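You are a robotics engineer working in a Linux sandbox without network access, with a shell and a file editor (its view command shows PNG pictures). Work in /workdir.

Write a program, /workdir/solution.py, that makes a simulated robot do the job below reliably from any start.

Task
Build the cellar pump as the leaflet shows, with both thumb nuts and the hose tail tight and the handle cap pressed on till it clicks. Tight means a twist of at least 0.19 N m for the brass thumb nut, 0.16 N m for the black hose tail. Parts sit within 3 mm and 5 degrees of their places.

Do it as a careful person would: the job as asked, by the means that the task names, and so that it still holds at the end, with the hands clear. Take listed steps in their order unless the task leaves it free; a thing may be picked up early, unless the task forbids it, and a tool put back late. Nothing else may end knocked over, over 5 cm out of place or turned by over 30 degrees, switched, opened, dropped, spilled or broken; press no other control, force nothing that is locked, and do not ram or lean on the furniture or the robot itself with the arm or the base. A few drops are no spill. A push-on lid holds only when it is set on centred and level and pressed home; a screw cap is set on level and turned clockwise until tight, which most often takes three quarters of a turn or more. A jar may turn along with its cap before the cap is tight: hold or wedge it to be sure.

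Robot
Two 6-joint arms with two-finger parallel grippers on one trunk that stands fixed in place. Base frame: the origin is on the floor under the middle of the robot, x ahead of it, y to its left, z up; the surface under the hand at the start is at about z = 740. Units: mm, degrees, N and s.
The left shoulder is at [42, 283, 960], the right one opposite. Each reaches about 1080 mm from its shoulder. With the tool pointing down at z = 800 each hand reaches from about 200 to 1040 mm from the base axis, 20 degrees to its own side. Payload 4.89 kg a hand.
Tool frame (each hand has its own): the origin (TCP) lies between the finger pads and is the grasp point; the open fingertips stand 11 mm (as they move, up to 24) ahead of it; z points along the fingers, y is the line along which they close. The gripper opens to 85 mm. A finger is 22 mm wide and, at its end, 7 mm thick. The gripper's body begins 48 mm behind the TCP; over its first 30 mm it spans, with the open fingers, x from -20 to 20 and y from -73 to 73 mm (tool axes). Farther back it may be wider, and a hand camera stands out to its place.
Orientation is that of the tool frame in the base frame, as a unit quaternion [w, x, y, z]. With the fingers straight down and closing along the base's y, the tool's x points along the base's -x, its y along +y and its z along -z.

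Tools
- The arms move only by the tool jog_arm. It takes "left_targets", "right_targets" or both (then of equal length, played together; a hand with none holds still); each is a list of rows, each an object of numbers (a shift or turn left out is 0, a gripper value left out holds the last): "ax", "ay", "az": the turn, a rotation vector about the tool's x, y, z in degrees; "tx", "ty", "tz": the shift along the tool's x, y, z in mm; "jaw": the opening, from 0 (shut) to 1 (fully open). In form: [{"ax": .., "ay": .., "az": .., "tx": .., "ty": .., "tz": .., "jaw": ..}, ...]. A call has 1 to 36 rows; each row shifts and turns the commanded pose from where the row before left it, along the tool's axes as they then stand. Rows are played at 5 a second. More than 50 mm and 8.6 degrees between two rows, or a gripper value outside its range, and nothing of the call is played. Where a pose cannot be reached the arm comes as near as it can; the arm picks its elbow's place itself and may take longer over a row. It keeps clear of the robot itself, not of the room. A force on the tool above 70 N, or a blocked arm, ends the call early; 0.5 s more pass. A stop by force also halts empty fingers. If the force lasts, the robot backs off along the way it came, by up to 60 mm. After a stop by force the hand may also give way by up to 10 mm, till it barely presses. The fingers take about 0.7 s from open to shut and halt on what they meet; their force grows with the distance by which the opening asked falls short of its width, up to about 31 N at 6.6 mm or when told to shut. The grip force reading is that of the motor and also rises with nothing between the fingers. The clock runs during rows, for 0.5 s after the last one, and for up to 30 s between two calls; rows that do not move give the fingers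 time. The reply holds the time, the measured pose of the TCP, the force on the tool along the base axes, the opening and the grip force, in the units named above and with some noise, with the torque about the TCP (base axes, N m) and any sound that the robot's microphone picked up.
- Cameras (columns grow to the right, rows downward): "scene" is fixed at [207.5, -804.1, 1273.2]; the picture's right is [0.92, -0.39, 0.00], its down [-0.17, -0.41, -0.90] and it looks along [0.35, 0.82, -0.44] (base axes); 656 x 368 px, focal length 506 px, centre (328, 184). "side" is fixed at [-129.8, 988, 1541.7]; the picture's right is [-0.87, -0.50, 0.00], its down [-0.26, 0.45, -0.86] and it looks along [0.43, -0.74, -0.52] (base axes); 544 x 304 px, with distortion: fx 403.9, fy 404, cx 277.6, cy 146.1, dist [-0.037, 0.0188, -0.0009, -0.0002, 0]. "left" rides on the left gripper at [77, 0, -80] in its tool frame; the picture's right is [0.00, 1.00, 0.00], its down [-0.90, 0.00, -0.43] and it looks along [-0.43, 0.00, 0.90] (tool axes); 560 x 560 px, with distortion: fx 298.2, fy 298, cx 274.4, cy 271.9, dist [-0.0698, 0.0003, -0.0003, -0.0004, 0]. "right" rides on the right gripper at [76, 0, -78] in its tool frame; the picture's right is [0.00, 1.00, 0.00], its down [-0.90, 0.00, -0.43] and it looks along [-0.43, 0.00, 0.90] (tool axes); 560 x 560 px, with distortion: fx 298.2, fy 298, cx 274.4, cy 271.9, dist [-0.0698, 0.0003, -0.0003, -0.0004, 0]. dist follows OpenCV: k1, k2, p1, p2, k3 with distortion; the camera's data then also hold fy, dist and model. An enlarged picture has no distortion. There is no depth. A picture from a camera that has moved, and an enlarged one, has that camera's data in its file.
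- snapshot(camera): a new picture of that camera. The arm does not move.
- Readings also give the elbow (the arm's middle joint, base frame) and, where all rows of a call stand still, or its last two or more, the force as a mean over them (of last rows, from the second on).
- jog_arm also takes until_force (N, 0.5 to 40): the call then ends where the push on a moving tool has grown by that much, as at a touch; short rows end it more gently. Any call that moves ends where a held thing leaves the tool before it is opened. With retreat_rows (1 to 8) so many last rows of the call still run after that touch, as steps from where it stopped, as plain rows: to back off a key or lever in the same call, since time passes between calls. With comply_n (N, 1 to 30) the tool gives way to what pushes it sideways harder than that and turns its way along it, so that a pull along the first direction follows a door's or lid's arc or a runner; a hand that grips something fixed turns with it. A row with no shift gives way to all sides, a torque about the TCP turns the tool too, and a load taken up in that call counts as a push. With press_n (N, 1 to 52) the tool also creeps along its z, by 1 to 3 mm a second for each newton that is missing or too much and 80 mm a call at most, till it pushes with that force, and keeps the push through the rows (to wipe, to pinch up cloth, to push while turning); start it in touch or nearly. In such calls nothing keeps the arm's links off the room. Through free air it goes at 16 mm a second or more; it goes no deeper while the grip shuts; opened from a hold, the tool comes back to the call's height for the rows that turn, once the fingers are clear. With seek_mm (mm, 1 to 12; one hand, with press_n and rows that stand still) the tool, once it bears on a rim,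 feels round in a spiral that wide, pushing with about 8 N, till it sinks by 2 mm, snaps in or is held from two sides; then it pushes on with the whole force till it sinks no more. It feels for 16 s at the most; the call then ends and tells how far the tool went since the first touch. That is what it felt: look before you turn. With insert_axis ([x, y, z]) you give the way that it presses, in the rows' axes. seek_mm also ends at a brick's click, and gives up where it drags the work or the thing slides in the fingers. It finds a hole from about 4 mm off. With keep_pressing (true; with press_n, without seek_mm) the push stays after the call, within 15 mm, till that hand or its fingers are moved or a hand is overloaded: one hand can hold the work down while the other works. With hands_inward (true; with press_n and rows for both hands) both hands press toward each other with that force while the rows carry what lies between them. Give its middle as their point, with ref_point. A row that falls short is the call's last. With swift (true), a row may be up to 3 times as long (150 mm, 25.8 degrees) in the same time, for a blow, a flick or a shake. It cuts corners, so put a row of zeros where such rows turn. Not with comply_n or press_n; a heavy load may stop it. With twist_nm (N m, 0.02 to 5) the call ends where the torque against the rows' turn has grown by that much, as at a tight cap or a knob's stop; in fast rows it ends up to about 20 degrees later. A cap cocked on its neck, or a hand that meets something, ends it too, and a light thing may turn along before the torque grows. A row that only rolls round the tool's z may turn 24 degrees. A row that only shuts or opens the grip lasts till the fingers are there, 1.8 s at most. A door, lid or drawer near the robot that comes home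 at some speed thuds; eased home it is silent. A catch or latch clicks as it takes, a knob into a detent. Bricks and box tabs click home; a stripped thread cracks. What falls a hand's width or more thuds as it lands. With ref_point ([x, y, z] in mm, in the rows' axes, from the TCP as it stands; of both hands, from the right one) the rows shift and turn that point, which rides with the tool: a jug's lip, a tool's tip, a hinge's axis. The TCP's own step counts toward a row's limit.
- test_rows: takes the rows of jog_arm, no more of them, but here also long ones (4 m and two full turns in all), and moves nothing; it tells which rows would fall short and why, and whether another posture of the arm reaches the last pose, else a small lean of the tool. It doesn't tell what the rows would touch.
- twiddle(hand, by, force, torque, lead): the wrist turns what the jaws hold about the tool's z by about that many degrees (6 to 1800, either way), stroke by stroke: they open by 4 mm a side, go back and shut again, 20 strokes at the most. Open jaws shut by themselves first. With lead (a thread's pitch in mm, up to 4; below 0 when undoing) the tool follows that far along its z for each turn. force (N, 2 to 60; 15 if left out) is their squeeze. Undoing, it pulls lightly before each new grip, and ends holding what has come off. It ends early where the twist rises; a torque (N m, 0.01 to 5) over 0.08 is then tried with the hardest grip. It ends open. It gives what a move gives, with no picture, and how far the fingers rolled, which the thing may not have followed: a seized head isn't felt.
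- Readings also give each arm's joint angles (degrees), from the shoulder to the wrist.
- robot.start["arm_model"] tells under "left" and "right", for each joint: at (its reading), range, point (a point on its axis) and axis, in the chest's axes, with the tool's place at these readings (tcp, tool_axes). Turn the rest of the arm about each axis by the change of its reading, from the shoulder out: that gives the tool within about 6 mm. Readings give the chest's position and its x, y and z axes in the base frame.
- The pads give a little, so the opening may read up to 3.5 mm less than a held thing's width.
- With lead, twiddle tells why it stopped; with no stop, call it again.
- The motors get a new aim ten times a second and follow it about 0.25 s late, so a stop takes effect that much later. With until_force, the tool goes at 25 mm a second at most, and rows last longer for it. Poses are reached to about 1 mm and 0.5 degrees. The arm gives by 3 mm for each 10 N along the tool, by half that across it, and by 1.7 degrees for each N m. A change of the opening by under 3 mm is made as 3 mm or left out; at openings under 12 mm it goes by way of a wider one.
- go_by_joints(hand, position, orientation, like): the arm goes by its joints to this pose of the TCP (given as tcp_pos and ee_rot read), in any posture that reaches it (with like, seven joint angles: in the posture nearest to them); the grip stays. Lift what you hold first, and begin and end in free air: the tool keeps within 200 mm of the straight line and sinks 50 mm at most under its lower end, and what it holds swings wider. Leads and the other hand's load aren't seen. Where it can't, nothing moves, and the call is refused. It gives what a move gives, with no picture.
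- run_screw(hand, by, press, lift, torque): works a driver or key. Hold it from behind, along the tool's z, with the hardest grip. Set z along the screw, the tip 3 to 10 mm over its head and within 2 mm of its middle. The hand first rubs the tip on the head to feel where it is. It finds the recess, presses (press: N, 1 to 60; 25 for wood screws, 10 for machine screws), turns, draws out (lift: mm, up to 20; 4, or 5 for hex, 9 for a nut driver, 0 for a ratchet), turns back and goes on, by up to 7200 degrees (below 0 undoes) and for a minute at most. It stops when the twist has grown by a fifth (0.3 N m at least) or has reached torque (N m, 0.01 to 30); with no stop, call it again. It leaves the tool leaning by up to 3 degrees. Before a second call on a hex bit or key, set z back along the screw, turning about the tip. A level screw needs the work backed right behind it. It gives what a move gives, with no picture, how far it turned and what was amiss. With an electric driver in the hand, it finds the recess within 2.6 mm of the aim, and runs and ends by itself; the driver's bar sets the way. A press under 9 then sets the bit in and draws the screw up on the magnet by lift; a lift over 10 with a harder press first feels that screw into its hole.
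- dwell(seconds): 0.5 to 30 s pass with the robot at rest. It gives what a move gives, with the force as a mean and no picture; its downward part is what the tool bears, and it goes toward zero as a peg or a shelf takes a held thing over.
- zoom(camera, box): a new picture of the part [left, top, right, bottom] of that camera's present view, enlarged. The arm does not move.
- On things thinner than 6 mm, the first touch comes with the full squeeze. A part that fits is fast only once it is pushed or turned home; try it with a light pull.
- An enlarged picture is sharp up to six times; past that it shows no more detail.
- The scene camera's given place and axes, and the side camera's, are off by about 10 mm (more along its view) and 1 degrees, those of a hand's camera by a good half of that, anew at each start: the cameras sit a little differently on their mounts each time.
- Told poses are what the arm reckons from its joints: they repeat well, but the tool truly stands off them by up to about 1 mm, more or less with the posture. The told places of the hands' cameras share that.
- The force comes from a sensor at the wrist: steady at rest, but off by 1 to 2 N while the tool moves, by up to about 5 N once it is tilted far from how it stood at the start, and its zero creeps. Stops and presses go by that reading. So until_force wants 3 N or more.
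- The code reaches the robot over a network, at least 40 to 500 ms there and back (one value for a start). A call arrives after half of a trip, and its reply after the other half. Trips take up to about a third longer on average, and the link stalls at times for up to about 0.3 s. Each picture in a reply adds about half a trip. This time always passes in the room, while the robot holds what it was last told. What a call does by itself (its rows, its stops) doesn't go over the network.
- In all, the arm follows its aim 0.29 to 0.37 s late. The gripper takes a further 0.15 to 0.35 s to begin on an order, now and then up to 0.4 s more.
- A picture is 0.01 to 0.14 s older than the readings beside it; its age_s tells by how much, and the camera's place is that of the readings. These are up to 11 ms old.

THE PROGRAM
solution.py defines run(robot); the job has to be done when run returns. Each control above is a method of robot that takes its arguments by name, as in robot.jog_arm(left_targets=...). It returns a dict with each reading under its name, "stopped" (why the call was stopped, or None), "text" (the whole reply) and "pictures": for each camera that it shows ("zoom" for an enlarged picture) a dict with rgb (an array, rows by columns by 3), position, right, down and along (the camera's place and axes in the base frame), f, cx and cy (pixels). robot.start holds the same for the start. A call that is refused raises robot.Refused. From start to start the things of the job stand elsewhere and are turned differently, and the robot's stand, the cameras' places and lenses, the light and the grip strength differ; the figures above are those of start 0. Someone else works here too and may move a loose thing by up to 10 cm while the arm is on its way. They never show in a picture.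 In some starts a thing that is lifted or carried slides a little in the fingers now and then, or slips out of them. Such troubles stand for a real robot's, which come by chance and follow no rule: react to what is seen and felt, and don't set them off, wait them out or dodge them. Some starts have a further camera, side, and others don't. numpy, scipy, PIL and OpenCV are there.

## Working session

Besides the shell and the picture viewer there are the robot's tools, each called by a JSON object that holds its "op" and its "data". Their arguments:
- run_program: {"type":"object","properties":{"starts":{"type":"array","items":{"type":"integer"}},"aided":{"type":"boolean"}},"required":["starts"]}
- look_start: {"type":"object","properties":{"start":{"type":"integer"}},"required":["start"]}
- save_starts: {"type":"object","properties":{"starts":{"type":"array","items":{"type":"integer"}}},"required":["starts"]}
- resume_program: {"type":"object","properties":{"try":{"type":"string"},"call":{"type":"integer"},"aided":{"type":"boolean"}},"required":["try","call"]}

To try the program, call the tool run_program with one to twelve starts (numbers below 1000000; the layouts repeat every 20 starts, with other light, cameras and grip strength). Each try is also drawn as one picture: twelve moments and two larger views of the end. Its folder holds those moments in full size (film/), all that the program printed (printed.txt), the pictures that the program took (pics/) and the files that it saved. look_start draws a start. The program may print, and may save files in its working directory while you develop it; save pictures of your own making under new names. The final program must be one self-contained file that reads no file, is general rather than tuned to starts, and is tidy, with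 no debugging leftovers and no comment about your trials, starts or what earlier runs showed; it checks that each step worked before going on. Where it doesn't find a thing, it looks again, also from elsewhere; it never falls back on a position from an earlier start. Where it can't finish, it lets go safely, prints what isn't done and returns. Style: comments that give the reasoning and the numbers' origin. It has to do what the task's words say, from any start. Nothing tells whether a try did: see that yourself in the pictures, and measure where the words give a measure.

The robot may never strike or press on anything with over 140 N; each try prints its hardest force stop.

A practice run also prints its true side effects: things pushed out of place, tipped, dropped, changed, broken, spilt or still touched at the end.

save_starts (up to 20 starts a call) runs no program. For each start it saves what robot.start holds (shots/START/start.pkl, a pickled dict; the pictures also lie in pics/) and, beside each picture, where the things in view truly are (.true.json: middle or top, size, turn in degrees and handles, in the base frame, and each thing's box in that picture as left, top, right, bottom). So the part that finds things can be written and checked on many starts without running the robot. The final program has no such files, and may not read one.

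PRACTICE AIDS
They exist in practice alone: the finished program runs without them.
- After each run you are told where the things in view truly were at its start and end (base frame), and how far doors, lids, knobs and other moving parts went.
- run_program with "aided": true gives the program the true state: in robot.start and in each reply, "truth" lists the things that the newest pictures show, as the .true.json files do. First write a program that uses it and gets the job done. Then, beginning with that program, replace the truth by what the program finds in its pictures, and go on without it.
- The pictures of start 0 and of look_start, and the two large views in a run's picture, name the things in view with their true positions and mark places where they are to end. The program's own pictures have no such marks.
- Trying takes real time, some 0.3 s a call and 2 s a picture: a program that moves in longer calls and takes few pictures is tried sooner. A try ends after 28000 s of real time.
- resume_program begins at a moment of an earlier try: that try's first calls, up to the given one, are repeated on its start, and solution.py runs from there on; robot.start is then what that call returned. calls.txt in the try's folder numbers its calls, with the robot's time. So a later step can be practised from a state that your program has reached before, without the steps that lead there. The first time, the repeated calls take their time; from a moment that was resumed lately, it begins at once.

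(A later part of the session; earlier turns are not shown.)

```bash
cd /workdir/dev; cat harness.py build.py y_test.py mock.py devlib.py lg.sh
```

```text
# ==== DEV HARNESS (not part of the final program)
import pickle as _pk, os as _os, time as _time
np.set_printoptions(precision=2, suppress=True, linewidth=170)
def _pack(r):
    r=dict(r); r['pictures']={k:{**p,'rgb':cv2.imencode('.png',np.ascontiguousarray(p['rgb']),[cv2.IMWRITE_PNG_COMPRESSION,1])[1]} for k,p in r.get('pictures',{}).items()}; return r
def _unpack(r):
    r=dict(r); r['pictures']={k:{**p,'rgb':cv2.imdecode(p['rgb'],1)} for k,p in r.get('pictures',{}).items()}; return r
def _tape(path,most=10**9):
    out=[]
    with open(path,'rb') as f:
        while len(out)<most:
            try: out.append(_pk.load(f))
            except EOFError: break
    return out
class _End(BaseException): pass
class _Rec:
    def __init__(s, robot, replay=None, upto=0, state=None):
        s.robot=robot; s.n=0; s.t=0; s.upto=upto; s.tape=_tape(replay) if replay and upto else None; s.state=state
        s.Refused=robot.Refused if robot else type('Refused',(Exception,),{})
        s.start=_unpack(_tape(replay,1)[0][2]) if replay else robot.start
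        s.f=open('tape.pkl','wb') if robot else None; s.last=s.start; s.log('start',{},s.start)
        if state:
            s.n=state['n']
            for _ in range(s.n): s.log('skip',{},{})
    def log(s,name,kw,r):
        if s.f: _pk.dump((name,kw,_pack(r)),s.f); s.f.flush()
    def __getattr__(s,name):
        def call(**kw):
            s.n+=1
            if s.tape and s.n<=s.upto:
                if s.n>=len(s.tape): raise _End('end of tape')
                n2,kw2,r=s.tape[s.n]; r=_unpack(r); kw=kw2
                if n2!=name: raise _End(f'replay diverged at {s.n}: {name} vs {n2}')
                if 'refused' in r: raise s.Refused(r['refused'])
            elif s.robot is None: raise _End('end of replay')
            else:
                try: r=getattr(s.robot,name)(**kw)
                except s.Refused as e:
                    s.log(name,kw,{'refused':str(e)}); log(name,'REFUSED',e); raise
            if name=='zoom' and s.f and _JOB:
                with open('states.pkl','ab') as f: _pk.dump(_state(_JOB),f)
            s.log(name,kw,r); s.last=r; s.t=r.get('t',s.t)
            extra=[l for l in r['text'].split('\n') if not l.startswith(('t:','left','right','chest','taken','truth')) and 'of its own' not in l and 'changed by as much as was asked' not in l]
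            if extra: log('       ~',name,' | '.join(extra)[:400])
            return r
        return call
_R=None
_print=print
_LOG=None
def log(*a):
    global _LOG
    if _R and _R.tape and _R.robot and _R.n<_R.upto: return
    if _R and _R.robot and not _LOG: _LOG=open('log.txt','w')
    _print(f'#{_R.n} {_R.t:.0f}s' if _R else '',*[round(float(x),2) if isinstance(x,(float,np.floating)) else x for x in a],flush=True,file=_LOG)
def print(*a):
    log('PRINT',*a)
    if _LOG: _print(*a,flush=True)
def _plain(o): return {k:v for k,v in vars(o).items() if k in KEEP}
KEEP=('tool','aim','joints','gap','force','torque','correction','clicked','grasp','rest','span','last_seen','misses','fitted','done','foot')
def _state(job,label=None): return dict(n=_R.n,label=label,job=_plain(job),hands=[_plain(h) for h in job.hands],pieces=[(_plain(p),job.hands.index(p.hand) if p.hand else None) for p in job.pieces])
_JOB=None; _init=Bench.__init__
def _init2(s,robot):
    global _JOB; _init(s,robot); _JOB=s
Bench.__init__=_init2
def checkpoint(job,label):
    st=_state(job,label)
    if _R.robot: _pk.dump(st,open(f'ck_{label}.pkl','wb'))
    log('#### checkpoint',label,'cpu',_time.process_time(),'real',round(_time.time()-_T0))
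def restore(job):
    st=_R.state
    if not st: return None
    vars(job).update(st['job'])
    for p,(d,k) in zip(job.pieces,st['pieces']): vars(p).update(d); p.hand=None if k is None else job.hands[k]
    for h,d in zip(job.hands,st['hands']): vars(h).update(d)
    return st['label']
_run=run; _T0=_time.time()
def run(robot):
    global _R
    _R=_Rec(robot,REPLAY,UPTO,_pk.load(open(STATE,'rb')) if STATE else None); t0=_time.process_time()
    try: _run(_R)
    finally: print('sim',round(_R.t),'cpu',round(_time.process_time()-t0),'calls',_R.n)
"""build.py : dev solution.py with the harness; build.py resume RUN LABEL : from a checkpoint; build.py replay RUN UPTO [CKRUN LABEL]; build.py final : the clean program"""
import sys,glob,re,os,pickle
def source(extra=True):
    fs=['/workdir/dev/head.py']+sorted(glob.glob('/workdir/dev/p[0-9]*.py'))+(sorted(glob.glob('/workdir/dev/y_*.py')) if extra else [])
    return '\n\n\n'.join(open(f).read().strip('\n') for f in fs)+'\n'
def rundir(r): return sorted(glob.glob(f'/workdir/runs/{r}*'),key=len)[0]
def dev(a):
    tape=state=None; upto=0
    if a: tape=rundir(a[1])+'/tape.pkl'
    if a and a[0]=='resume': state=rundir(a[1])+f'/ck_{a[2]}.pkl'
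    if a and a[0]=='replay':
        upto=int(a[2])
        if len(a)>3: state=rundir(a[3])+f'/ck_{a[4]}.pkl'
    if state and a[0]=='resume': print('resume at',os.path.basename(rundir(a[1])),'call',pickle.load(open(state,'rb'))['n'])
    return source()+f'\nREPLAY,UPTO,STATE={tape!r},{upto},{state!r}\n'+open('/workdir/dev/harness.py').read()
if __name__=='__main__':
    a=sys.argv[1:]
    if a==['final']:
        s=source(False); s=re.sub(r'^ *(log|checkpoint)\(.*\n','',s,flags=re.M)
    else: s=dev(a)
    compile(s,'solution.py','exec'); open('/workdir/solution.py','w').write(s); print(len(s.split('\n')),'lines')
NAMES={'strainer ring':'slotted strainer ring','casing':'yellow pump casing','shaft':'white ceramic shaft','impeller':'red impeller','sealing ring':'blue sealing ring','motor':'pump motor','thumb nut':'brass thumb nut','valve poppet':'green valve poppet','hose tail':'black hose tail','handle cap':'yellow handle cap'}
def things(r):
    t=r.get('truth',[]); return t['things'] if isinstance(t,dict) else t
def show(robot,name):
    for t in things(robot.last):
        if t['name']==NAMES.get(name,name): log('   TRUTH',{k:v for k,v in t.items() if k not in('box','size')})
_Job=Job
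class Job(_Job):
    def __init__(s,robot):
        _Job.__init__(s,robot)
        c=[t for t in things(robot.start) if t['name']=='pump foot'][0]['centre']
        s.kind={560:'cap',610:'tail',710:'strip',660:'nuts'}[round(c[0])]
        s.steps=[s.steps[i] for i in {'cap':(0,1,2,3,4,5,11),'tail':(1,9,10),'strip':(1,9,10,5,11),'nuts':(1,4,5,6,7,8)}[s.kind]]
        if s.kind=='strip':
            for p in s.steps[3:]: p.seat=shift(z=-3)@p.seat
        log(s.kind,c)
    def lower(s,piece,home,seek):
        if piece.part not in (POPPET,TAIL,CAP): return _Job.lower(s,piece,home,seek)
        hand=piece.hand
        for f in (6,9):
            t=hand.feel(f,(shift(z=home[2,3]-12-hand.aim[2,3])@hand.aim,2)); log('  EXP lowered',f,t,hand.tool[:3,3]-home[:3,3],hand.force,hand.torque)
        views,offset=s.survey([hand],piece); s.measure_held(piece,views,offset); show(s.robot,piece.name)
        log('  EXP at',(inv(s.foot)@offset@piece.pose)[:3,3])
        return True
    def seated(s,piece,T,higher=0.0):
        if piece.part in (POPPET,TAIL,CAP): return _Job.seated(s,piece,shift(z=10)@T,higher+25)
        return _Job.seated(s,piece,T,higher)
    def check(s,piece,hands):
        T=piece.pose
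        if piece.part in (POPPET,TAIL,CAP): piece.seat[2,3]=(inv(s.foot)@T)[2,3]
        try: _Job.check(s,piece,hands)
        finally: show(s.robot,piece.name)
    def screw_on(s,piece,fresh,tight):
        if piece.part is not TAIL: return _Job.screw_on(s,piece,fresh,tight)
        hand=piece.hand; w=Screwing(piece,s.broadside(piece),25)
        def look():
            piece.grasp=inv(hand.tool)@shift(*w.base); s.measure_held(piece,[hand.look(piece.points())]); show(s.robot,piece.name)
            w.base[2]=piece.pose[2,3]; log('  EXP z',w.base[2]-s.foot[2,3]); return w.base[2]
        z=look()
        for i in range(22):
            w.spin(3); z0,z=z,look()
            if i>2 and z0-z<0.2: break
        w.home=w.base[2]; w.tighten(); look()
        if s.kind=='strip':
            for tw in (0.3,0.36,0.43,0.5,0.6): w.stroke(tw); look()
        w.let_go()
        piece.grasp=inv(hand.tool)@shift(*w.base)
    def press(s,piece):
        try: _Job.press(s,piece)
        except Trouble as e: log('EXP',e)
        views,offset=s.survey([piece.hand],piece); s.measure_held(piece,views,offset); show(s.robot,piece.name)
ATTEMPTS=3
"""dev only: runs the program on a kinematic stand-in with perfect vision; checks planning, clearances and time. mock.py layouts [v] [drop=NAME] [move=NAME]"""
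exec(open('/workdir/dev/devlib.py').read())
import json
V='v' in sys.argv[2:]
OPT=dict(a.split('=') for a in sys.argv[2:] if '=' in a)
def log(*a):
    if V and not str(a[0]).strip().startswith(('measure','survey','calib')): print(f'{R.t:.0f}',*[round(float(x),2) if isinstance(x,(float,np.floating)) else x for x in a])
class Robot:
    class Refused(Exception): pass
    def __init__(s,k):
        s.rng=np.random.default_rng(k+int(OPT.get('seed',0))*100); s.start=load(f'/workdir/shots/{k}/start.pkl'); s.t=0; s.calls=0; s.warn={}
        th=[]
        for f in glob.glob(f'/workdir/shots/{k}/pics/*.true.json'):
            x=json.load(open(f)); x=x['things'] if isinstance(x,dict) else x
            th+=[t for t in x if not any(t['name']==u['name'] and t['centre']==u['centre'] for u in th)]
        f=[t for t in th if t['name']=='pump foot'][0]
        s.w=Finder(s); s.w.foot=shift(*f['centre'][:2],752)@turn(z=f['yaw'])
        for p in s.w.pieces:
            t=[t for t in th if t['name']==NAMES[p.name]][0]; th.remove(t); c=np.array(t['centre'])
            loc=place(inv(s.w.foot),c); out=s.w.foot[:3,:3]@unit((loc-np.clip(loc,[-310,-80,-99],[310,160,99]))+1e-6)
            if t['tilt']>50:
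                for _ in range(50):
                    T=shift(*c)@turn(z=-95 if p.part is POPPET else s.rng.uniform(0,360))@turn(y=t['tilt'])@shift(*-p.part.middle)
                    if s.w.room(place(T,p.part.skin))>-1.5: break
            else: T=shift(*c)@turn(*t['tilt']*unit(np.cross(UP,out)))@turn(z=t['yaw'])@shift(0,23.5*(p.part is CASING),-t['size'][2]/2)
            p.rest=T
        s.h={h.side:h for h in s.w.hands}; s.events=dict(OPT); s.carried=0
    def note(s,what,v):
        if v<s.warn.get(what,(99,))[0]: s.warn[what]=(round(float(v),1),round(s.t))
    def reply(s,stopped=None,text=''):
        r={'stopped':stopped,'text':text,'t':s.t,'pictures':{}}
        for n,h in s.h.items():
            q=Rotation.from_matrix(h.tool[:3,:3]).as_quat()
            r.update({f'{n}_tcp_pos':h.tool[:3,3].copy(),f'{n}_ee_rot':[q[3],*q[:3]],f'{n}_joint angles':h.joints,f'{n}_ft_force':[0,0,0],f'{n}_ft_torque':[0,0,0],f'{n}_finger_gap':h.gap})
        return r
    def on_axis(s,p): 
        for q in s.w.pieces:
            d=(p.pose-s.w.foot@q.seat)[:3,3]
            if q.part is p.part and norm(d[:2])<2: return d[2]
    def jaw(s,h,g):
        p=s.w.held(h)
        if p and g>h.gap+1: p.rest=p.pose; p.hand=None; p=None
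        if g<h.gap and not p:
            best=(g,None)
            for q in s.w.pieces:
                pts=place(inv(h.tool),q.points()); tip=tip_depth(30)
                pts=pts[(abs(pts[:,0])<11)&(pts[:,2]<tip)&(pts[:,2]>tip-38)&(abs(pts[:,1])<h.gap/2)]
                if len(pts) and np.ptp(pts[:,1])>best[0]: best=(np.ptp(pts[:,1]),q)
            w,q=best
            if q: q.grasp=inv(h.tool)@q.pose; q.hand=h; g=g if q.part is SEAL else w
        elif p: g=h.gap
        h.gap=g
    def fall(s,p,at):
        for _ in range(200):
            spot=at+np.r_[s.rng.normal(0,40,2),0]
            poses=[T for T in s.w.resting(p.part,spot,True) if abs(T[2,2])<0.4] if OPT.get('lie') else s.w.resting(p.part,spot,False)[:1]
            T=poses[s.rng.integers(len(poses))]; p.hand=None; p.rest=None
            if s.w.room(place(T,p.part.skin))>-1.5: break
        p.rest=T
    def jog_arm(s,left_targets=(),right_targets=(),swift=False,until_force=None,twist_nm=None,press_n=None,seek_mm=None):
        s.calls+=1; s.t+=0.65; n=max(len(left_targets),len(right_targets)); assert 1<=n<=36,n
        for i in range(n):
            s.t+=0.2
            for side,rows in (('left',left_targets),('right',right_targets)):
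                if not rows: continue
                h=s.h[side]; row=rows[i]; st=np.array([row.get(k,0.) for k in ROW_KEYS]); m=3 if swift else 1
                if norm(st[:3])>50*m or norm(st[3:])>(24 if norm(st[:5])<1e-6 and not swift else 8.6*m)+1e-6: raise s.Refused(f'row too long {st}')
                if until_force: s.t+=max(0,norm(st[:3])/25-0.2)
                if list(row)==['jaw']: s.t+=0.6
                T=h.tool@shift(*st[:3])@turn(*st[3:]); q=h.solve(T,h.joints); assert q is not None
                h.joints=q; p=s.w.held(h); z0=p and s.on_axis(p); old=h.tool; h.tool=T
                if p and p.twist and z0 is not None and z0<p.bears+.01 and abs(st[5])>1:
                    z=max(0,z0-st[5]*p.pitch/360); P=old@p.grasp; p.grasp=inv(T)@shift(z=z-z0)@P
                    if z==0 and twist_nm: return s.reply('twist')
                elif p and until_force and s.on_axis(p) is not None and s.on_axis(p)<p.bears:
                    h.tool=shift(z=p.bears-s.on_axis(p))@T; return s.reply('force')
                elif p and until_force and s.w.room(p.points())<-0.5 and s.on_axis(p) is None: return s.reply('force')
                if press_n and p and p.part is CAP and press_n>20: h.tool=shift(z=-s.on_axis(p))@T; return s.reply(None,'a click')
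                if until_force and h.gap==0 and T[2,3]-tip_depth(0)<752+BUSH_TOP: h.tool=shift(z=752+BUSH_TOP+tip_depth(0)-T[2,3])@T; return s.reply('force')
                if 'jaw' in row: assert 0<=row['jaw']<=1; s.jaw(h,85*row['jaw'])
                p=s.w.held(h)
                if p and p.name.endswith(s.events.get('drop','-')) and norm(st[:2])>20:
                    del s.events['drop']; s.fall(p,p.pose[:3,3]); h.gap=0 if p.part is not SEAL else h.gap; return s.reply('left the tool')
                if norm(st)>0 and h.gap>0 or p:
                    g=place(h.tool,gripper_skin(round(h.gap))[::2]); near=[q for q in s.w.pieces if norm(place(q.pose,q.part.middle)-h.tool[:3,3])<70 and abs(place(inv(h.tool),place(q.pose,q.part.middle))[1])<8]
                    s.note('grip'+('F' if norm(st[:3])>12 else ''),s.w.room(g,near))
                    if p and norm(st[:2])>8 and p.points()[:,2].min()>790: s.note('load',s.w.room(p.points()))
                    o=s.w.other(h); s.note('hands',distance(fingers(round(o.gap))+WRIST,place(inv(o.tool),g)).min())
                    s.note('bones/10',norm(h.bones(h.joints)[:20,None]-o.bones(o.joints)[:20],axis=2).min()/10)
        return s.reply()
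    def zoom(s,camera,box):
        s.t+=0.4; h=s.h[camera]; C=h.tool@h.mount; assert 0<=box[0]<box[2]<=560 and 0<=box[1]<box[3]<=560,box
        return {'pictures':{'zoom':dict(rgb=np.zeros((56,56,3),np.uint8),position=C[:3,3],right=C[:3,0],down=C[:3,1],along=C[:3,2],f=20,cx=28,cy=28)}}
def truths(solids):
    out=[p.pose for p in R.w.pieces if p.part.solids is solids or (p.part is SEAL and solids is SQUEEZED_SEAL.solids)]
    return out or [R.w.foot]
def fit(solids,T,views,reach=3,trust=0,screens=()):
    R.t+=0.12; P=min(truths(solids),key=lambda P:norm((P-T)[:3,3]))
    ok=norm((P-T)[:3,3])<15 and angle(P[:3,2],T[:3,2])<30
    return (shift(*R.rng.normal(0,.1,3))@P if ok else T),[0.7 if ok else 0.1]*len(views)
def search(part,sketches,spots,poses,keep=5):
    if len(spots): poses(spots[0])
    taken=[p.rest for p in JOB.standing()]
    return [P for P in truths(part.solids) if len(spots) and norm((spots-place(P,part.middle))[:,:2],axis=1).min()<35 and (len(sketches)==1 or all(norm((P-Q)[:3,3])>3 for Q in taken))]
class Sketch:
    def __init__(s,view,hand): s.view=view
    def slide(s,part,T,reach): return 1,T
    def coloured(s,*a): return np.array([1.])
    def area(s,c,p,r): return 70*(norm(p-place(R.w.foot,ARROW))<10)
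_J=Job
class Job(_J):
    def __init__(s,r):
        global JOB; JOB=s; _J.__init__(s,r); s.times=[]
    def step(s,p):
        if p.name.endswith(R.events.get('move','-')) and p.rest is not None:
            del R.events['move']; q=R.w.pieces[s.pieces.index(p)]; R.fall(q,q.rest[:3,3]+[30,30,0])
        t=R.t; _J.step(s,p); s.times.append(round(R.t-t))
for k in map(int,sys.argv[1].split(',')):
    R=Robot(k); t0=time.process_time(); print('== layout',k); run(R)
    print('   t',round(R.t),JOB.times,'calls',R.calls,'cpu',round(time.process_time()-t0),R.warn,[float(round(R.on_axis(p),1)) if R.on_axis(p) is not None else None for p in R.w.pieces],flush=True)
# dev only: load the program's parts and helpers for drawing
import pickle,sys,glob,time
sys.path.insert(0,'/workdir/dev')
from mont import mont
for f in ['/workdir/dev/head.py']+sorted(glob.glob('/workdir/dev/p[0-9]*.py')): exec(compile(open(f).read(),f,'exec'))
np.set_printoptions(precision=2,suppress=True,linewidth=170)
def load(f): return pickle.load(open(f,'rb'))
def draw(v,items,gamma=0.7,screens=()):
    a=(255*(v.rgb[:,:,::-1]/255.)**gamma).astype(np.uint8)
    for k,(solids,T) in enumerate(items):
        p,t=v.seen_edges(solids,T,max(.4,6/v.scale(T[:3,3])),screens)
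        for u in v.pixels(place(T,p)): cv2.circle(a,(int(round(u[0]*4)),int(round(u[1]*4))),3,[(255,0,255),(0,255,0),(0,0,255)][k%3],-1,cv2.LINE_AA,2)
    return a
def tape(run):
    out=[]
    with open(sorted(glob.glob(f'/workdir/runs/{run}*/tape.pkl'),key=len)[0],'rb') as f:
        while True:
            try: out.append(pickle.load(f))
            except EOFError: return out
def pic(t,n):
    p=dict(list(t[n][2]['pictures'].values())[0]); p['rgb']=cv2.imdecode(p['rgb'],1); return p
def bgr(t,n,g=0.75):
    a=(255*(pic(t,n)['rgb'][:,:,::-1]/255.)**g).astype(np.uint8); cv2.putText(a,str(n),(5,25),0,.8,(0,0,255),2); return a
def toolof(r,side):
    w,*v=r[side+'_ee_rot']; T=shift(*r[side+'_tcp_pos']); T[:3,:3]=Rotation.from_quat([*v,w]).as_matrix(); return T
def offline(args,hook=None):
    """replay a tape offline with the current code: offline(['replay','008','100'])"""
    import build
    g={'__name__':'sol'}; exec(compile(build.dev(args),'sol','exec'),g)
    if hook: hook(g)
    try: g['run'](None)
    except g['_End'] as e: print('END',e)
    return g
def jobat(run,label):
    """the job as it stood at a checkpoint"""
    t=tape(run); st=load(glob.glob(f'/workdir/runs/{run}*/ck_{label}.pkl')[0])
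    class R: pass
    r=R(); r.start=dict(t[0][2]); r.start['pictures']={k:{**p,'rgb':cv2.imdecode(p['rgb'],1)} for k,p in r.start['pictures'].items()}
    job=Job(r); vars(job).update(st['job'])
    for p,(d,k) in zip(job.pieces,st['pieces']): vars(p).update(d); p.hand=None if k is None else job.hands[k]
    for h,d in zip(job.hands,st['hands']): vars(h).update(d)
    return job,t
def log(*a): print(*a)
def checkpoint(*a): pass
NAMES={'strainer ring':'slotted strainer ring','casing':'yellow pump casing','shaft':'white ceramic shaft','impeller':'red impeller','sealing ring':'blue sealing ring','motor':'pump motor','thumb nut':'brass thumb nut','valve poppet':'green valve poppet','hose tail':'black hose tail','handle cap':'yellow handle cap'}
def things(r):
    t=r['truth']; return t['things'] if isinstance(t,dict) else t
def robot_of(t):
    class R: pass
    r=R(); r.start=dict(t[0][2]); r.start['pictures']={c:{**p,'rgb':cv2.imdecode(p['rgb'],1)} for c,p in r.start['pictures'].items()}; return r
def states(run):
    out={}
    with open(sorted(glob.glob(f'/workdir/runs/{run}*/states.pkl'),key=len)[0],'rb') as f:
        while True:
            try: s=pickle.load(f); out[s['n']]=s
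            except EOFError: return out
class Case:
    """a run's tape with the job's state at each picture"""
    def __init__(s,run): s.t=tape(run); s.st=states(run); s.job=Job(robot_of(s.t))
    def at(s,n):
        import copy
        st=copy.deepcopy(s.st[n]); job=s.job; vars(job).update(st['job'])
        for p,(d,k) in zip(job.pieces,st['pieces']): vars(p).update(d); p.hand=None if k is None else job.hands[k]
        for h,d in zip(job.hands,st['hands']): vars(h).update(d)
        hand=job.hands[s.t[n][1]['camera']=='left']
        return job,hand,View(pic(s.t,n),hand.correction)
#!/bin/bash
# lg.sh RUN [from [to]] [m] : the log without the many fits of the searches
awk -v a=${2:-0} -v b=${3:-99999} -v m=${4:-0} '{n=substr($1,2)+0} n<a||n>b{next} /   foot \[/{next} /    measure/{k++; buf=buf $0 "\n"; last=$0; next} /  find /{k=0;buf=""} {if(k>0){ if(k<=4||m) printf "%s",buf; else print last " (+" k-1 ")"}; k=0; buf=""; print}' /workdir/runs/$1*/log.txt | sed 's/np.float64//g; s/  */ /g' | cut -c1-220
```

```bash
cd /workdir; ls runs; ls runs/016*; dev/lg.sh 016_start3 100 2>/dev/null | head -150
```

```text
002_start0
003_start0
004_start0
005_start4
006_start4
007_start4
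008_start4
009_start4
010_start4
011_start4
012_start4
013_start4
014_start4
015_start0
015_start10
015_start11
015_start12
015_start13
015_start16
015_start19
015_start2
015_start3
015_start5
016_start0
016_start10
016_start19
016_start3
runs/016_start0:
calls.txt
film
film.png
log.txt
pics
printed.txt
solution.py
states.pkl
tape.pkl

runs/016_start10:
calls.txt
ck_0.pkl
film
film.png
log.txt
pics
printed.txt
solution.py
states.pkl
tape.pkl

runs/016_start19:
calls.txt
ck_0.pkl
film
film.png
log.txt
pics
printed.txt
solution.py
states.pkl
tape.pkl

runs/016_start3:
calls.txt
ck_0.pkl
ck_1.pkl
ck_2.pkl
ck_3.pkl
ck_4.pkl
film
film.png
log.txt
pics
printed.txt
solution.py
states.pkl
tape.pkl
#101 244s find sealing ring 0.93 [ 2.03 -0.21 52.93]
#103 249s measure sealing ring [ 1.92 0.05 49.14] [ 1.95 -0.05] -0.01 [0.94]
#103 249s measure sealing ring [ 2.08 -0.19 49.34] [ 1.71 -0.2 ] -0.0 [0.84 0.89]
#105 252s closed 42.2 [-1. -1.3 7.3]
#107 256s survey right [0.29 0.37 0.21] [ 0.1 -0.11 0.27] 0.7
#107 256s measure sealing ring [ 0.99 -0.41 49.03] [3.55 0.07] 120.45 [0.9]
#107 256s TRUTH {'name': 'blue sealing ring', 'centre': [659.0, 4.0, 806.0], 'yaw': -90.0, 'tilt': 4, 'foot_top_z': [800.0, 812.0]}
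#107 256s #### checkpoint 1 cpu 76.1 real 397
#107 256s grip right [ 738.85 -367.67 823.63 7.61 -0.09 0.92] merit 16.22 of 72
#109 260s find motor 0.63 [369.4 80.39 41.75]
#111 265s measure motor [363.33 80.35 -1.96] [-0.04 7.74] 16.07 [0.69]
#111 265s measure motor [363.37 80.38 -1.97] [-0.03 7.75] 16.08 [0.6 0.68]
#112 268s closed 55.5 [ 0.6 -0.6 0.3]
#114 274s survey right [ 0.36 -0.07 0.37] [-0.12 -0.07 0.16] 0.67
#114 274s measure motor [ 0.25 -0.09 94.61] [0.15 0.45] -0.37 [0.68]
#114 274s off [ 0.09 0.25 -37.61] 0.6 grasp [-0.14 0.09 74.32] [-0. -0. -1.]
#119 283s lowered True [ 0. 0.11 -0.59] -0.59 [-0.3 -0.2 -2. ] [ 0.03 -0.05 -0.02]
#121 286s survey right [0.14 0.48 0.56] [-1.14 -0.05 0.16] 0.42
#121 286s measure motor [ 0.28 -1.46 56.45] [1.15 0.03] 0.1 [0.67]
#121 286s TRUTH {'name': 'pump motor', 'centre': [660.0, 5.0, 853.0], 'yaw': -90.0, 'tilt': 0, 'foot_top_z': [809.0, 897.0]}
#121 286s #### checkpoint 2 cpu 79.39 real 448
#121 286s grip left [686.96 228.42 783.8 -1.86 -11.26 -0.11] merit 9.75 of 72
#124 292s find thumb nut 0.31 [-222.63 25.33 15.26]
#124 292s PRINT With the thumb nut: the thumb nut is not where it was.
#130 298s find thumb nut 0.63 [-222.46 31.34 8.01]
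#130 298s grip left [687.18 228.48 782.11 -2.41 -10.92 -15.11] merit 10.05 of 72
#133 309s find thumb nut 0.68 [-222.67 31.47 6.29]
#133 309s grip left [691.76 227.81 780.82 -0.2 0.14 -0.13] merit 12.35 of 72
#135 312s find thumb nut 0.64 [-222.99 30.6 6.73]
#137 318s measure thumb nut [-222.84 30.46 -0.91] [-0.51 -0.26] -0.04 [0.63]
#137 318s measure thumb nut [-222.89 30.34 -0.79] [-0.46 -0.23] -0.08 [0.63 0.62]
#138 320s closed 25.9 [-1.2 0. 0.7]
#140 325s survey left [-0.06 -0.26 2.81] [-1.17 -0.73 0.17] 0.41
#140 325s measure thumb nut [-64.53 -1.03 89.29] [1.32 1.04] -89.8 [0.67]
#140 325s off [ 1.03 1.47 -26.29] 1.68 grasp [-0.04 -0.24 31.93] [ 0. -0. -1.]
#142 329s lowered True [-0.72 -1.02 9.94] 4.04 [-0.9 -0.9 0.2] [0.01 0.02 0. ]
#143 330s lowered True [-0.62 -0.22 7.14] 1.24 [-2.7 -0.4 -0.6] [-0.02 -0.11 0.02]
#144 330s survey left [-0.39 -0.17 -0.17] [-1.23 -0.04 -0.33] 0.45
#144 330s measure thumb nut [-65.54 -1.05 74.61] [0.85 0.04] -89.24 [0.69]
#146 343s spun [660.5 71.4 855.7] [-3.5 1.7 0.4] -0.01 25.5
#147 350s spun [660.9 71.1 854.9] [-0.2 0.4 0. ] -0.01 25.2
#148 358s spun [660.5 71.2 853.6] [-0.7 0.2 0.5] 0.01 25.5
#149 358s measure thumb nut [-67.56 -1.71 57.13] [-5.05 1.71] 94.82 [0.34] (+36)
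#149 358s run down 12 sunk 6.97 left -1.07
#151 365s survey left [-0.46 0.01 0.11] [-1.18 -0.07 -0.09] 0.46
#151 365s measure thumb nut [-65.54 -1.2 67.11] [1.25 0.26] 51.65 [0.74]
#153 368s survey left [-0.39 -0.06 -0.02] [-1.22 -0.03 -0.14] 0.46
#154 368s survey right [-1.1 0.64 0.49] [-1.55 -0.2 -0.16] 0.42
#154 368s measure thumb nut [-65.98 -1.44 67.9 ] [ 0.88 -0.02] 51.81 [0.72 0.53]
#154 368s TRUTH {'name': 'brass thumb nut', 'centre': [660.0, 72.0, 828.0], 'yaw': 168.0, 'tilt': 0, 'foot_top_z': [820.0, 836.0]}
#154 368s TRUTH {'name': 'brass thumb nut', 'centre': [732.0, 138.0, 760.0], 'yaw': 172.0, 'tilt': 0, 'foot_top_z': [752.0, 768.0]}
#154 368s PRINT With the thumb nut: the thumb nut is not on its seat.
#161 378s find thumb nut 0.77 [-65.23 0.24 72.24]
#161 378s grip left [660.28 70.49 844.78 -0.4 0.3 -90.11] merit 14.17 of 6
#164 391s find thumb nut 0.74 [-66.39 0.28 75.34]
#166 395s measure thumb nut [-66.46 0.2 67.26] [-0.11 0.38] -0.04 [0.72]
#166 395s measure thumb nut [-66.4 0.25 67.21] [0.04 0.34] -0.07 [0.74 0.71]
#167 398s closed 25.5 [-1.1 -0.1 0.8]
#168 398s survey left [-0.56 -0.16 -0.22] [-1.18 -0.03 -0.37] 0.47
#168 398s measure thumb nut [-65.68 -1.38 67.38] [1.4 0.27] 0.39 [0.71]
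#170 410s spun [660.5 71.5 847.1] [-0.6 0.2 0.8] 0.0 25.5
#171 418s spun [660.4 71.4 846.2] [ 0. 0.4 -0.2] 0.0 25.5
#172 425s spun [660.4 71.5 845.1] [-0.4 0.5 0.3] 0.01 25.5
#173 425s measure thumb nut [-65.96 0.81 65.7 ] [0.11 0.11] 90.12 [0.67]
#173 425s run down 12 sunk 1.44 left 2.95
#174 433s spun [660.5 71.4 845.5] [-0.3 0.2 0.1] 0.0 25.9
#175 440s spun [660.4 71.5 845. ] [-0.2 -0.1 0.5] -0.01 25.5
#176 448s spun [660.5 71.5 843.7] [-0.6 0.4 0. ] 0.01 25.2
#177 448s measure thumb nut [-66.14 1.03 65.08] [ 0.15 -0.03] 90.12 [0.67]
#177 448s run down 12 sunk 0.62 left 2.32
#178 456s spun [660.4 71.4 845.3] [0.1 0. 0.5] 0.0 25.9
#179 463s spun [660.3 71.3 844.2] [0.7 0.6 0.3] 0.0 25.2
#180 466s spun [660.4 71.2 844.2] [0.7 0.2 0.4] 0.0 25.2
#181 466s measure thumb nut [-66.39 0.28 64.97] [0.01 0.22] 90.11 [0.65]
#181 466s run down 9 sunk 0.11 left 2.21
#182 473s spun [660.1 71.6 845. ] [1.2 2. 0.5] -0.01 25.9
#183 481s spun [659.9 71.3 844.4] [-0.4 -0.1 0. ] 0.03 25.5
#184 483s spun [660. 71.4 843.2] [-0.9 0. 0.5] -0.01 25.2
#185 483s measure thumb nut [-66.06 0.47 64.23] [0.05 0.02] 90.11 [0.63]
#185 483s run down 9 sunk 0.74 left 1.47
#186 491s spun [660.1 71.4 844.3] [-0.4 0.2 0.1] 0.02 25.5
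#187 494s spun [660.1 71.4 843.8] [0.2 0.3 0.3] 0.0 25.9
#188 494s measure thumb nut [-66.32 0.37 63.94] [0.07 0.3 ] 90.11 [0.68]
#188 494s run down 5 sunk 0.28 left 1.19
#190 498s survey left [-0.68 0.06 -0.2 ] [-1.2 0.03 -0.04] 0.48
#190 498s measure thumb nut [-66. -1.47 64.82] [0.62 0.27] 52.01 [0.63]
#190 498s TRUTH {'name': 'brass thumb nut', 'centre': [660.0, 72.0, 825.0], 'yaw': -109.0, 'tilt': 0, 'foot_top_z': [817.0, 833.0]}
#190 498s TRUTH {'name': 'brass thumb nut', 'centre': [732.0, 138.0, 760.0], 'yaw': 172.0, 'tilt': 0, 'foot_top_z': [752.0, 768.0]}
#190 498s #### checkpoint 3 cpu 104.69 real 1059
#190 498s grip left [731.91 137.87 782.03 -0.34 2.38 -0.11] merit 13.3 of 84
#192 501s find thumb nut 0.59 [-132.96 72.1 5.99]
#194 506s measure thumb nut [-133.12 72.07 -1.33] [-0.19 -0.35] 0.02 [0.64]
#194 506s measure thumb nut [-133.04 71.79 -1.08] [-0.44 -0.31] 0.17 [0.54 0.62]
#196 509s closed 25.5 [-0.6 -0.2 0.3]
#198 515s survey left [-0. -0.25 2.67] [-0.97 0.35 -0.07] 0.4
#198 515s measure thumb nut [65.69 -0.51 88.85] [ 0.96 -0.53] 90.1 [0.61]
#198 515s off [ 0.51 -0.31 -25.85] 1.1 grasp [ 0.15 -0.07 32. ] [-0.01 0. -1. ]
#200 520s lowered True [-0.51 0.65 9.26] 3.36 [-1.2 0.7 0.5] [ 0.07 -0.05 0.01]
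#201 521s lowered True [-0.51 0.55 8.76] 2.86 [-0.6 -0.1 -1.4] [ 0.02 -0.1 0. ]
#203 523s survey left [-0.6 -0.41 0.25] [-1.03 -0.02 -0.06] 0.4
#203 523s measure thumb nut [65.42 -1.3 67.31] [ 0.42 -0.02] 90.08 [0.65]
#204 523s survey left [-0.56 -0.34 0.34] [-1.02 -0. -0.06] 0.4
#204 523s measure thumb nut [65.37 -1.29 67.21] [ 0.36 -0.18] 90.09 [0.63]
#206 536s spun [659.2 -60. 847.5] [-1.1 -0.5 0.2] 0.0 25.9
#207 543s spun [659.1 -59.8 847.1] [-1.8 -0.4 0.5] 0.01 25.9
#208 551s spun [658.4 -59.7 845.8] [-1.8 -0.9 0.5] -0.01 25.2
#209 551s measure thumb nut [65. -1.5 66.56] [-0.02 -0.04] 90.11 [0.64]
#209 551s run down 12 sunk 1.01 left 4.89
#210 558s spun [658.3 -59.7 846.5] [-0.7 0.2 -0.1] -0.02 25.2
#211 566s spun [658.5 -60. 845.8] [-1.5 -0.6 -0.1] -0.01 25.5
#212 573s spun [658.4 -60. 844.7] [-0.7 -0.1 0.3] 0.02 25.5
#213 573s measure thumb nut [65. -1.77 65.7 ] [-0.07 0.14] 90.12 [0.65]
#213 573s run down 12 sunk 0.86 left 4.03
#214 581s spun [658.5 -60.3 845.5] [-0.4 0.2 1.1] 0.01 25.5
#215 588s spun [658.6 -60.5 845. ] [-0.8 0.1 0.4] 0.02 25.9
#216 596s spun [658.8 -60.5 844. ] [-1. 0.3 0.6] 0.04 25.2
#217 596s measure thumb nut [65.17 -1.78 64.77] [-0.15 -0.14] 90.1 [0.64]
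#217 596s run down 12 sunk 0.93 left 3.1
#218 604s spun [658.8 -60.5 844.5] [-0.6 0.7 0.3] 0.02 25.5
#219 611s spun [658.8 -60.3 844. ] [-0.6 -0.2 0.4] 0.0 25.2
#220 618s spun [658.7 -60.3 843.5] [-0.9 0. 0.2] 0.0 25.2
#221 618s measure thumb nut [65.3 -1.88 64.05] [-0. -0.11] 90.1 [0.66]
#221 618s run down 12 sunk 0.72 left 2.38
#222 626s spun [658.6 -60.2 844.3] [-1.4 -0.2 0.3] 0.01 25.9
#223 634s spun [658.2 -60. 842.7] [-1. -0.7 -0.3] 0.0 25.2
#224 638s spun [658.2 -60. 842.9] [1.4 0.1 0.1] 0.03 25.9
#225 638s measure thumb nut [65.23 -1.7 63.74] [-0.08 -0.22] 90.1 [0.67]
#225 638s run down 10 sunk 0.31 left 2.07
#226 646s spun [658.6 -60.2 843.7] [-1. -0.2 0. ] 0.01 25.2
#227 653s spun [658. -59.9 842.9] [0.6 1.8 0.2] -0.01 25.5
#228 653s measure thumb nut [65.44 -1.93 63.26] [-0.24 -0.36] 90.12 [0.65]
#228 653s run down 8 sunk 0.48 left 1.59
#230 659s stroke 0.27 held 0.0 done 76.85 now 0.02 [ 1.6 2.1 -0.5] 25.5 False
#232 668s stroke 0.27 held 0.02 done 77.31 now 0.01 [-1.1 -0.1 3.1] 25.5 False
#234 677s stroke 0.27 held 0.01 done 76.95 now 0.0 [-1. -0.7 0. ] 25.9 False
#236 685s stroke 0.27 held 0.01 done 76.95 now 0.02 [-1. -0.3 -0.1] 25.2 False
#238 694s stroke 0.27 held 0.03 done 77.21 now 0.02 [-0.5 0. -0.4] 25.9 False
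#240 703s stroke 0.27 held -0.02 done 77.06 now 0.01 [1.8 0.8 0. ] 25.2 False
#242 712s stroke 0.27 held 0.02 done 76.95 now 0.03 [-0.7 -0.1 2.8] 25.9 False
#244 720s stroke 0.27 held 0.01 done 76.95 now 0.03 [-0.9 -0.4 0.1] 25.5 False
#246 729s stroke 0.24 held 0.04 done 76.95 now 0.03 [0.8 2. 0.5] 25.5 False
#248 738s stroke 0.24 held 0.02 done 77.31 now 0.04 [1.1 1.7 0.2] 25.9 False
#250 746s stroke 0.24 held 0.01 done 76.95 now 0.02 [0.8 2.8 0.2] 25.2 False
#252 755s stroke 0.21 held 0.04 done 77.21 now 0.05 [-0.4 0.1 0.1] 25.9 False
#254 763s stroke 0.21 held 0.0 done 77.06 now 0.04 [-0.7 -0.3 -0.3] 25.2 False
#256 772s stroke 0.21 held 0.03 done 76.95 now 0.07 [ 1.9 -2.7 -0.1] 25.9 False
#258 781s ~ jog_arm stopped in row 9 (left hand): the torque grew by the amount asked; the commanded pose is now the measured one
#258 781s stroke 0.21 held 0.01 done 49.51 now -0.12 [-0.7 -0.1 -0.1] 25.2 True
#260 787s ~ jog_arm stopped in row 3 (left hand): the torque grew by the amount asked; the commanded pose is now the measured one
#260 787s stroke 0.21 held 0.04 done 6.39 now -0.07 [-1. 0.1 -0.3] 25.5 True
```

```bash
cd /workdir/dev; grep -n "def measure" -A8 old/v3/p5_bench.py | head -40; grep -n "def fit" -A3 old/v3/p3_vision.py; grep -il twiddle ../runs/*/calls.txt; for r in 011 012 013 014; do grep -h -i "check\|measure" ../runs/${r}_start4/printed.txt | tail -12; done | cut -c1-160
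```

```text
175:    def measure(self, piece, at, views, reach=3.0, trust=(3.0, 4.0)):
176-        """Fits a piece near a pose. Gives how well the best view bears it out, and its pose."""
177-        screens = self.screens([piece]) + [(FOOT.solids, self.foot)]
178-        T, support = fit(piece.shape.solids, at, views, reach, trust, screens)
179-        log('    measure', piece.name, (inv(self.foot) @ T)[:3, 3], rotvec(inv(self.foot) @ swing(UP, T[:3, 2]) @ self.foot)[:2], wrap(heading(T[:3, 0]) - heading(self.foot[:3, 0])), np.array(support))
180-        return max(support), piece.part.alike(T, at)
181-
182:    def measure_held(self, piece, views, offset=np.eye(4)):
183-        """Finds how the piece sits in the fingers now: it may have slid or swung between the pads.
184-        `offset` takes this arm's poses to those of the views."""
185-        tool = offset @ piece.hand.tool
186-        support, T = self.measure(piece, tool @ piece.grasp, views, 2.5, (1.5, 1.5))
187-        if support < SURE or piece.part.apart(T, tool @ piece.grasp)[0] > 2.5:
188-            pads = UP * (tip_depth(piece.hand.gap) - 10)
189-            slides = [shift(x, 0, z) @ about(pads, turn(y=tilt))
190-                      for x in (0, -5, 5) for z in (0, -5, 5, 11) for tilt in (0, -12, 12)]
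88:def fit(solids, T, views, reach=3.0, trust=(3.0, 3.0), screens=()):
89-    """Moves a model from pose T till its edges lie on those in the views.
90-
91-    Edges are first sought about `reach` mm round the model's, then ever closer. `trust` tells
#### checkpoint 4 call 172 cpu 22.33
#177   measure motor [319.8  170.54   0.21] [-0.06 -0.15] -21.14 [0.57]
#180   measure motor [319.54 170.65   0.26] [-0.11 -0.23] -21.19 [0.41 0.59]
#189   measure motor [-1.27  0.14 86.37] [0.15 0.31] 0.22 [0.63 0.55]
#192   measure motor [ 0.15  0.67 84.69] [ 0.33 -0.19] 0.21 [0.63 0.54]
#200   measure motor [ 0.21  0.02 56.5 ] [0.73 0.12] -0.26 [0.57 0.57]
#### checkpoint 5 call 200 cpu 26.64
#204   measure thumb nut [-52.98 171.    -1.49] [-0.1   0.57] -64.9 [0.69]
#207   measure thumb nut [-53.02 170.98  -1.47] [-0.16  0.44] -64.9 [0.68 0.72]
#216   measure thumb nut [-67.03  -0.68  86.41] [ 0.73 -0.06] 30.08 [0.63 0.59]
#220   measure thumb nut [-66.21  -0.34  83.71] [-0.3  -0.02] 30.05 [0.6  0.55]
#### checkpoint nut call 221 cpu 30.03
#224   measure thumb nut [-66.13  -0.46  83.95] [-0.04  0.09] 39.65 [0.59 0.59]
#### checkpoint nut2 call 289 cpu 4.23
#224   measure thumb nut [-66.13  -0.45  83.96] [0.01 0.08] 39.65 [0.59 0.59]
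   [330] jog_arm stopped in row 13 (left hand): the torque grew by the amount asked; the commanded pose is now the measured one
stopped in row 13 (left hand): the torque grew by the amount asked; the commanded pose is now the measured one
#### checkpoint nut2 call 330 cpu 3.35
#227   measure thumb nut [-66.18  -0.3   85.96] [0.21 0.23] 39.92 [0.6  0.58]
#295   measure thumb nut [ 32.62 140.13   0.21] [-0.62 -0.4 ] 0.11 [0.66]
#298   measure thumb nut [ 32.55 140.39  -0.29] [-0.3  -0.37] 0.11 [0.65 0.69]
#309   measure thumb nut [65.24 -0.25 86.11] [ 1.26 -0.06] -140.01 [0.57 0.53]
   [367] jog_arm stopped in row 8 (right hand): the torque grew by the amount asked; the commanded pose is now the measured one
   [411] jog_arm stopped in row 2 (left hand): the torque grew by the amount asked; the commanded pose is now the measured one
#### checkpoint nuts call 440 cpu 9.8
```

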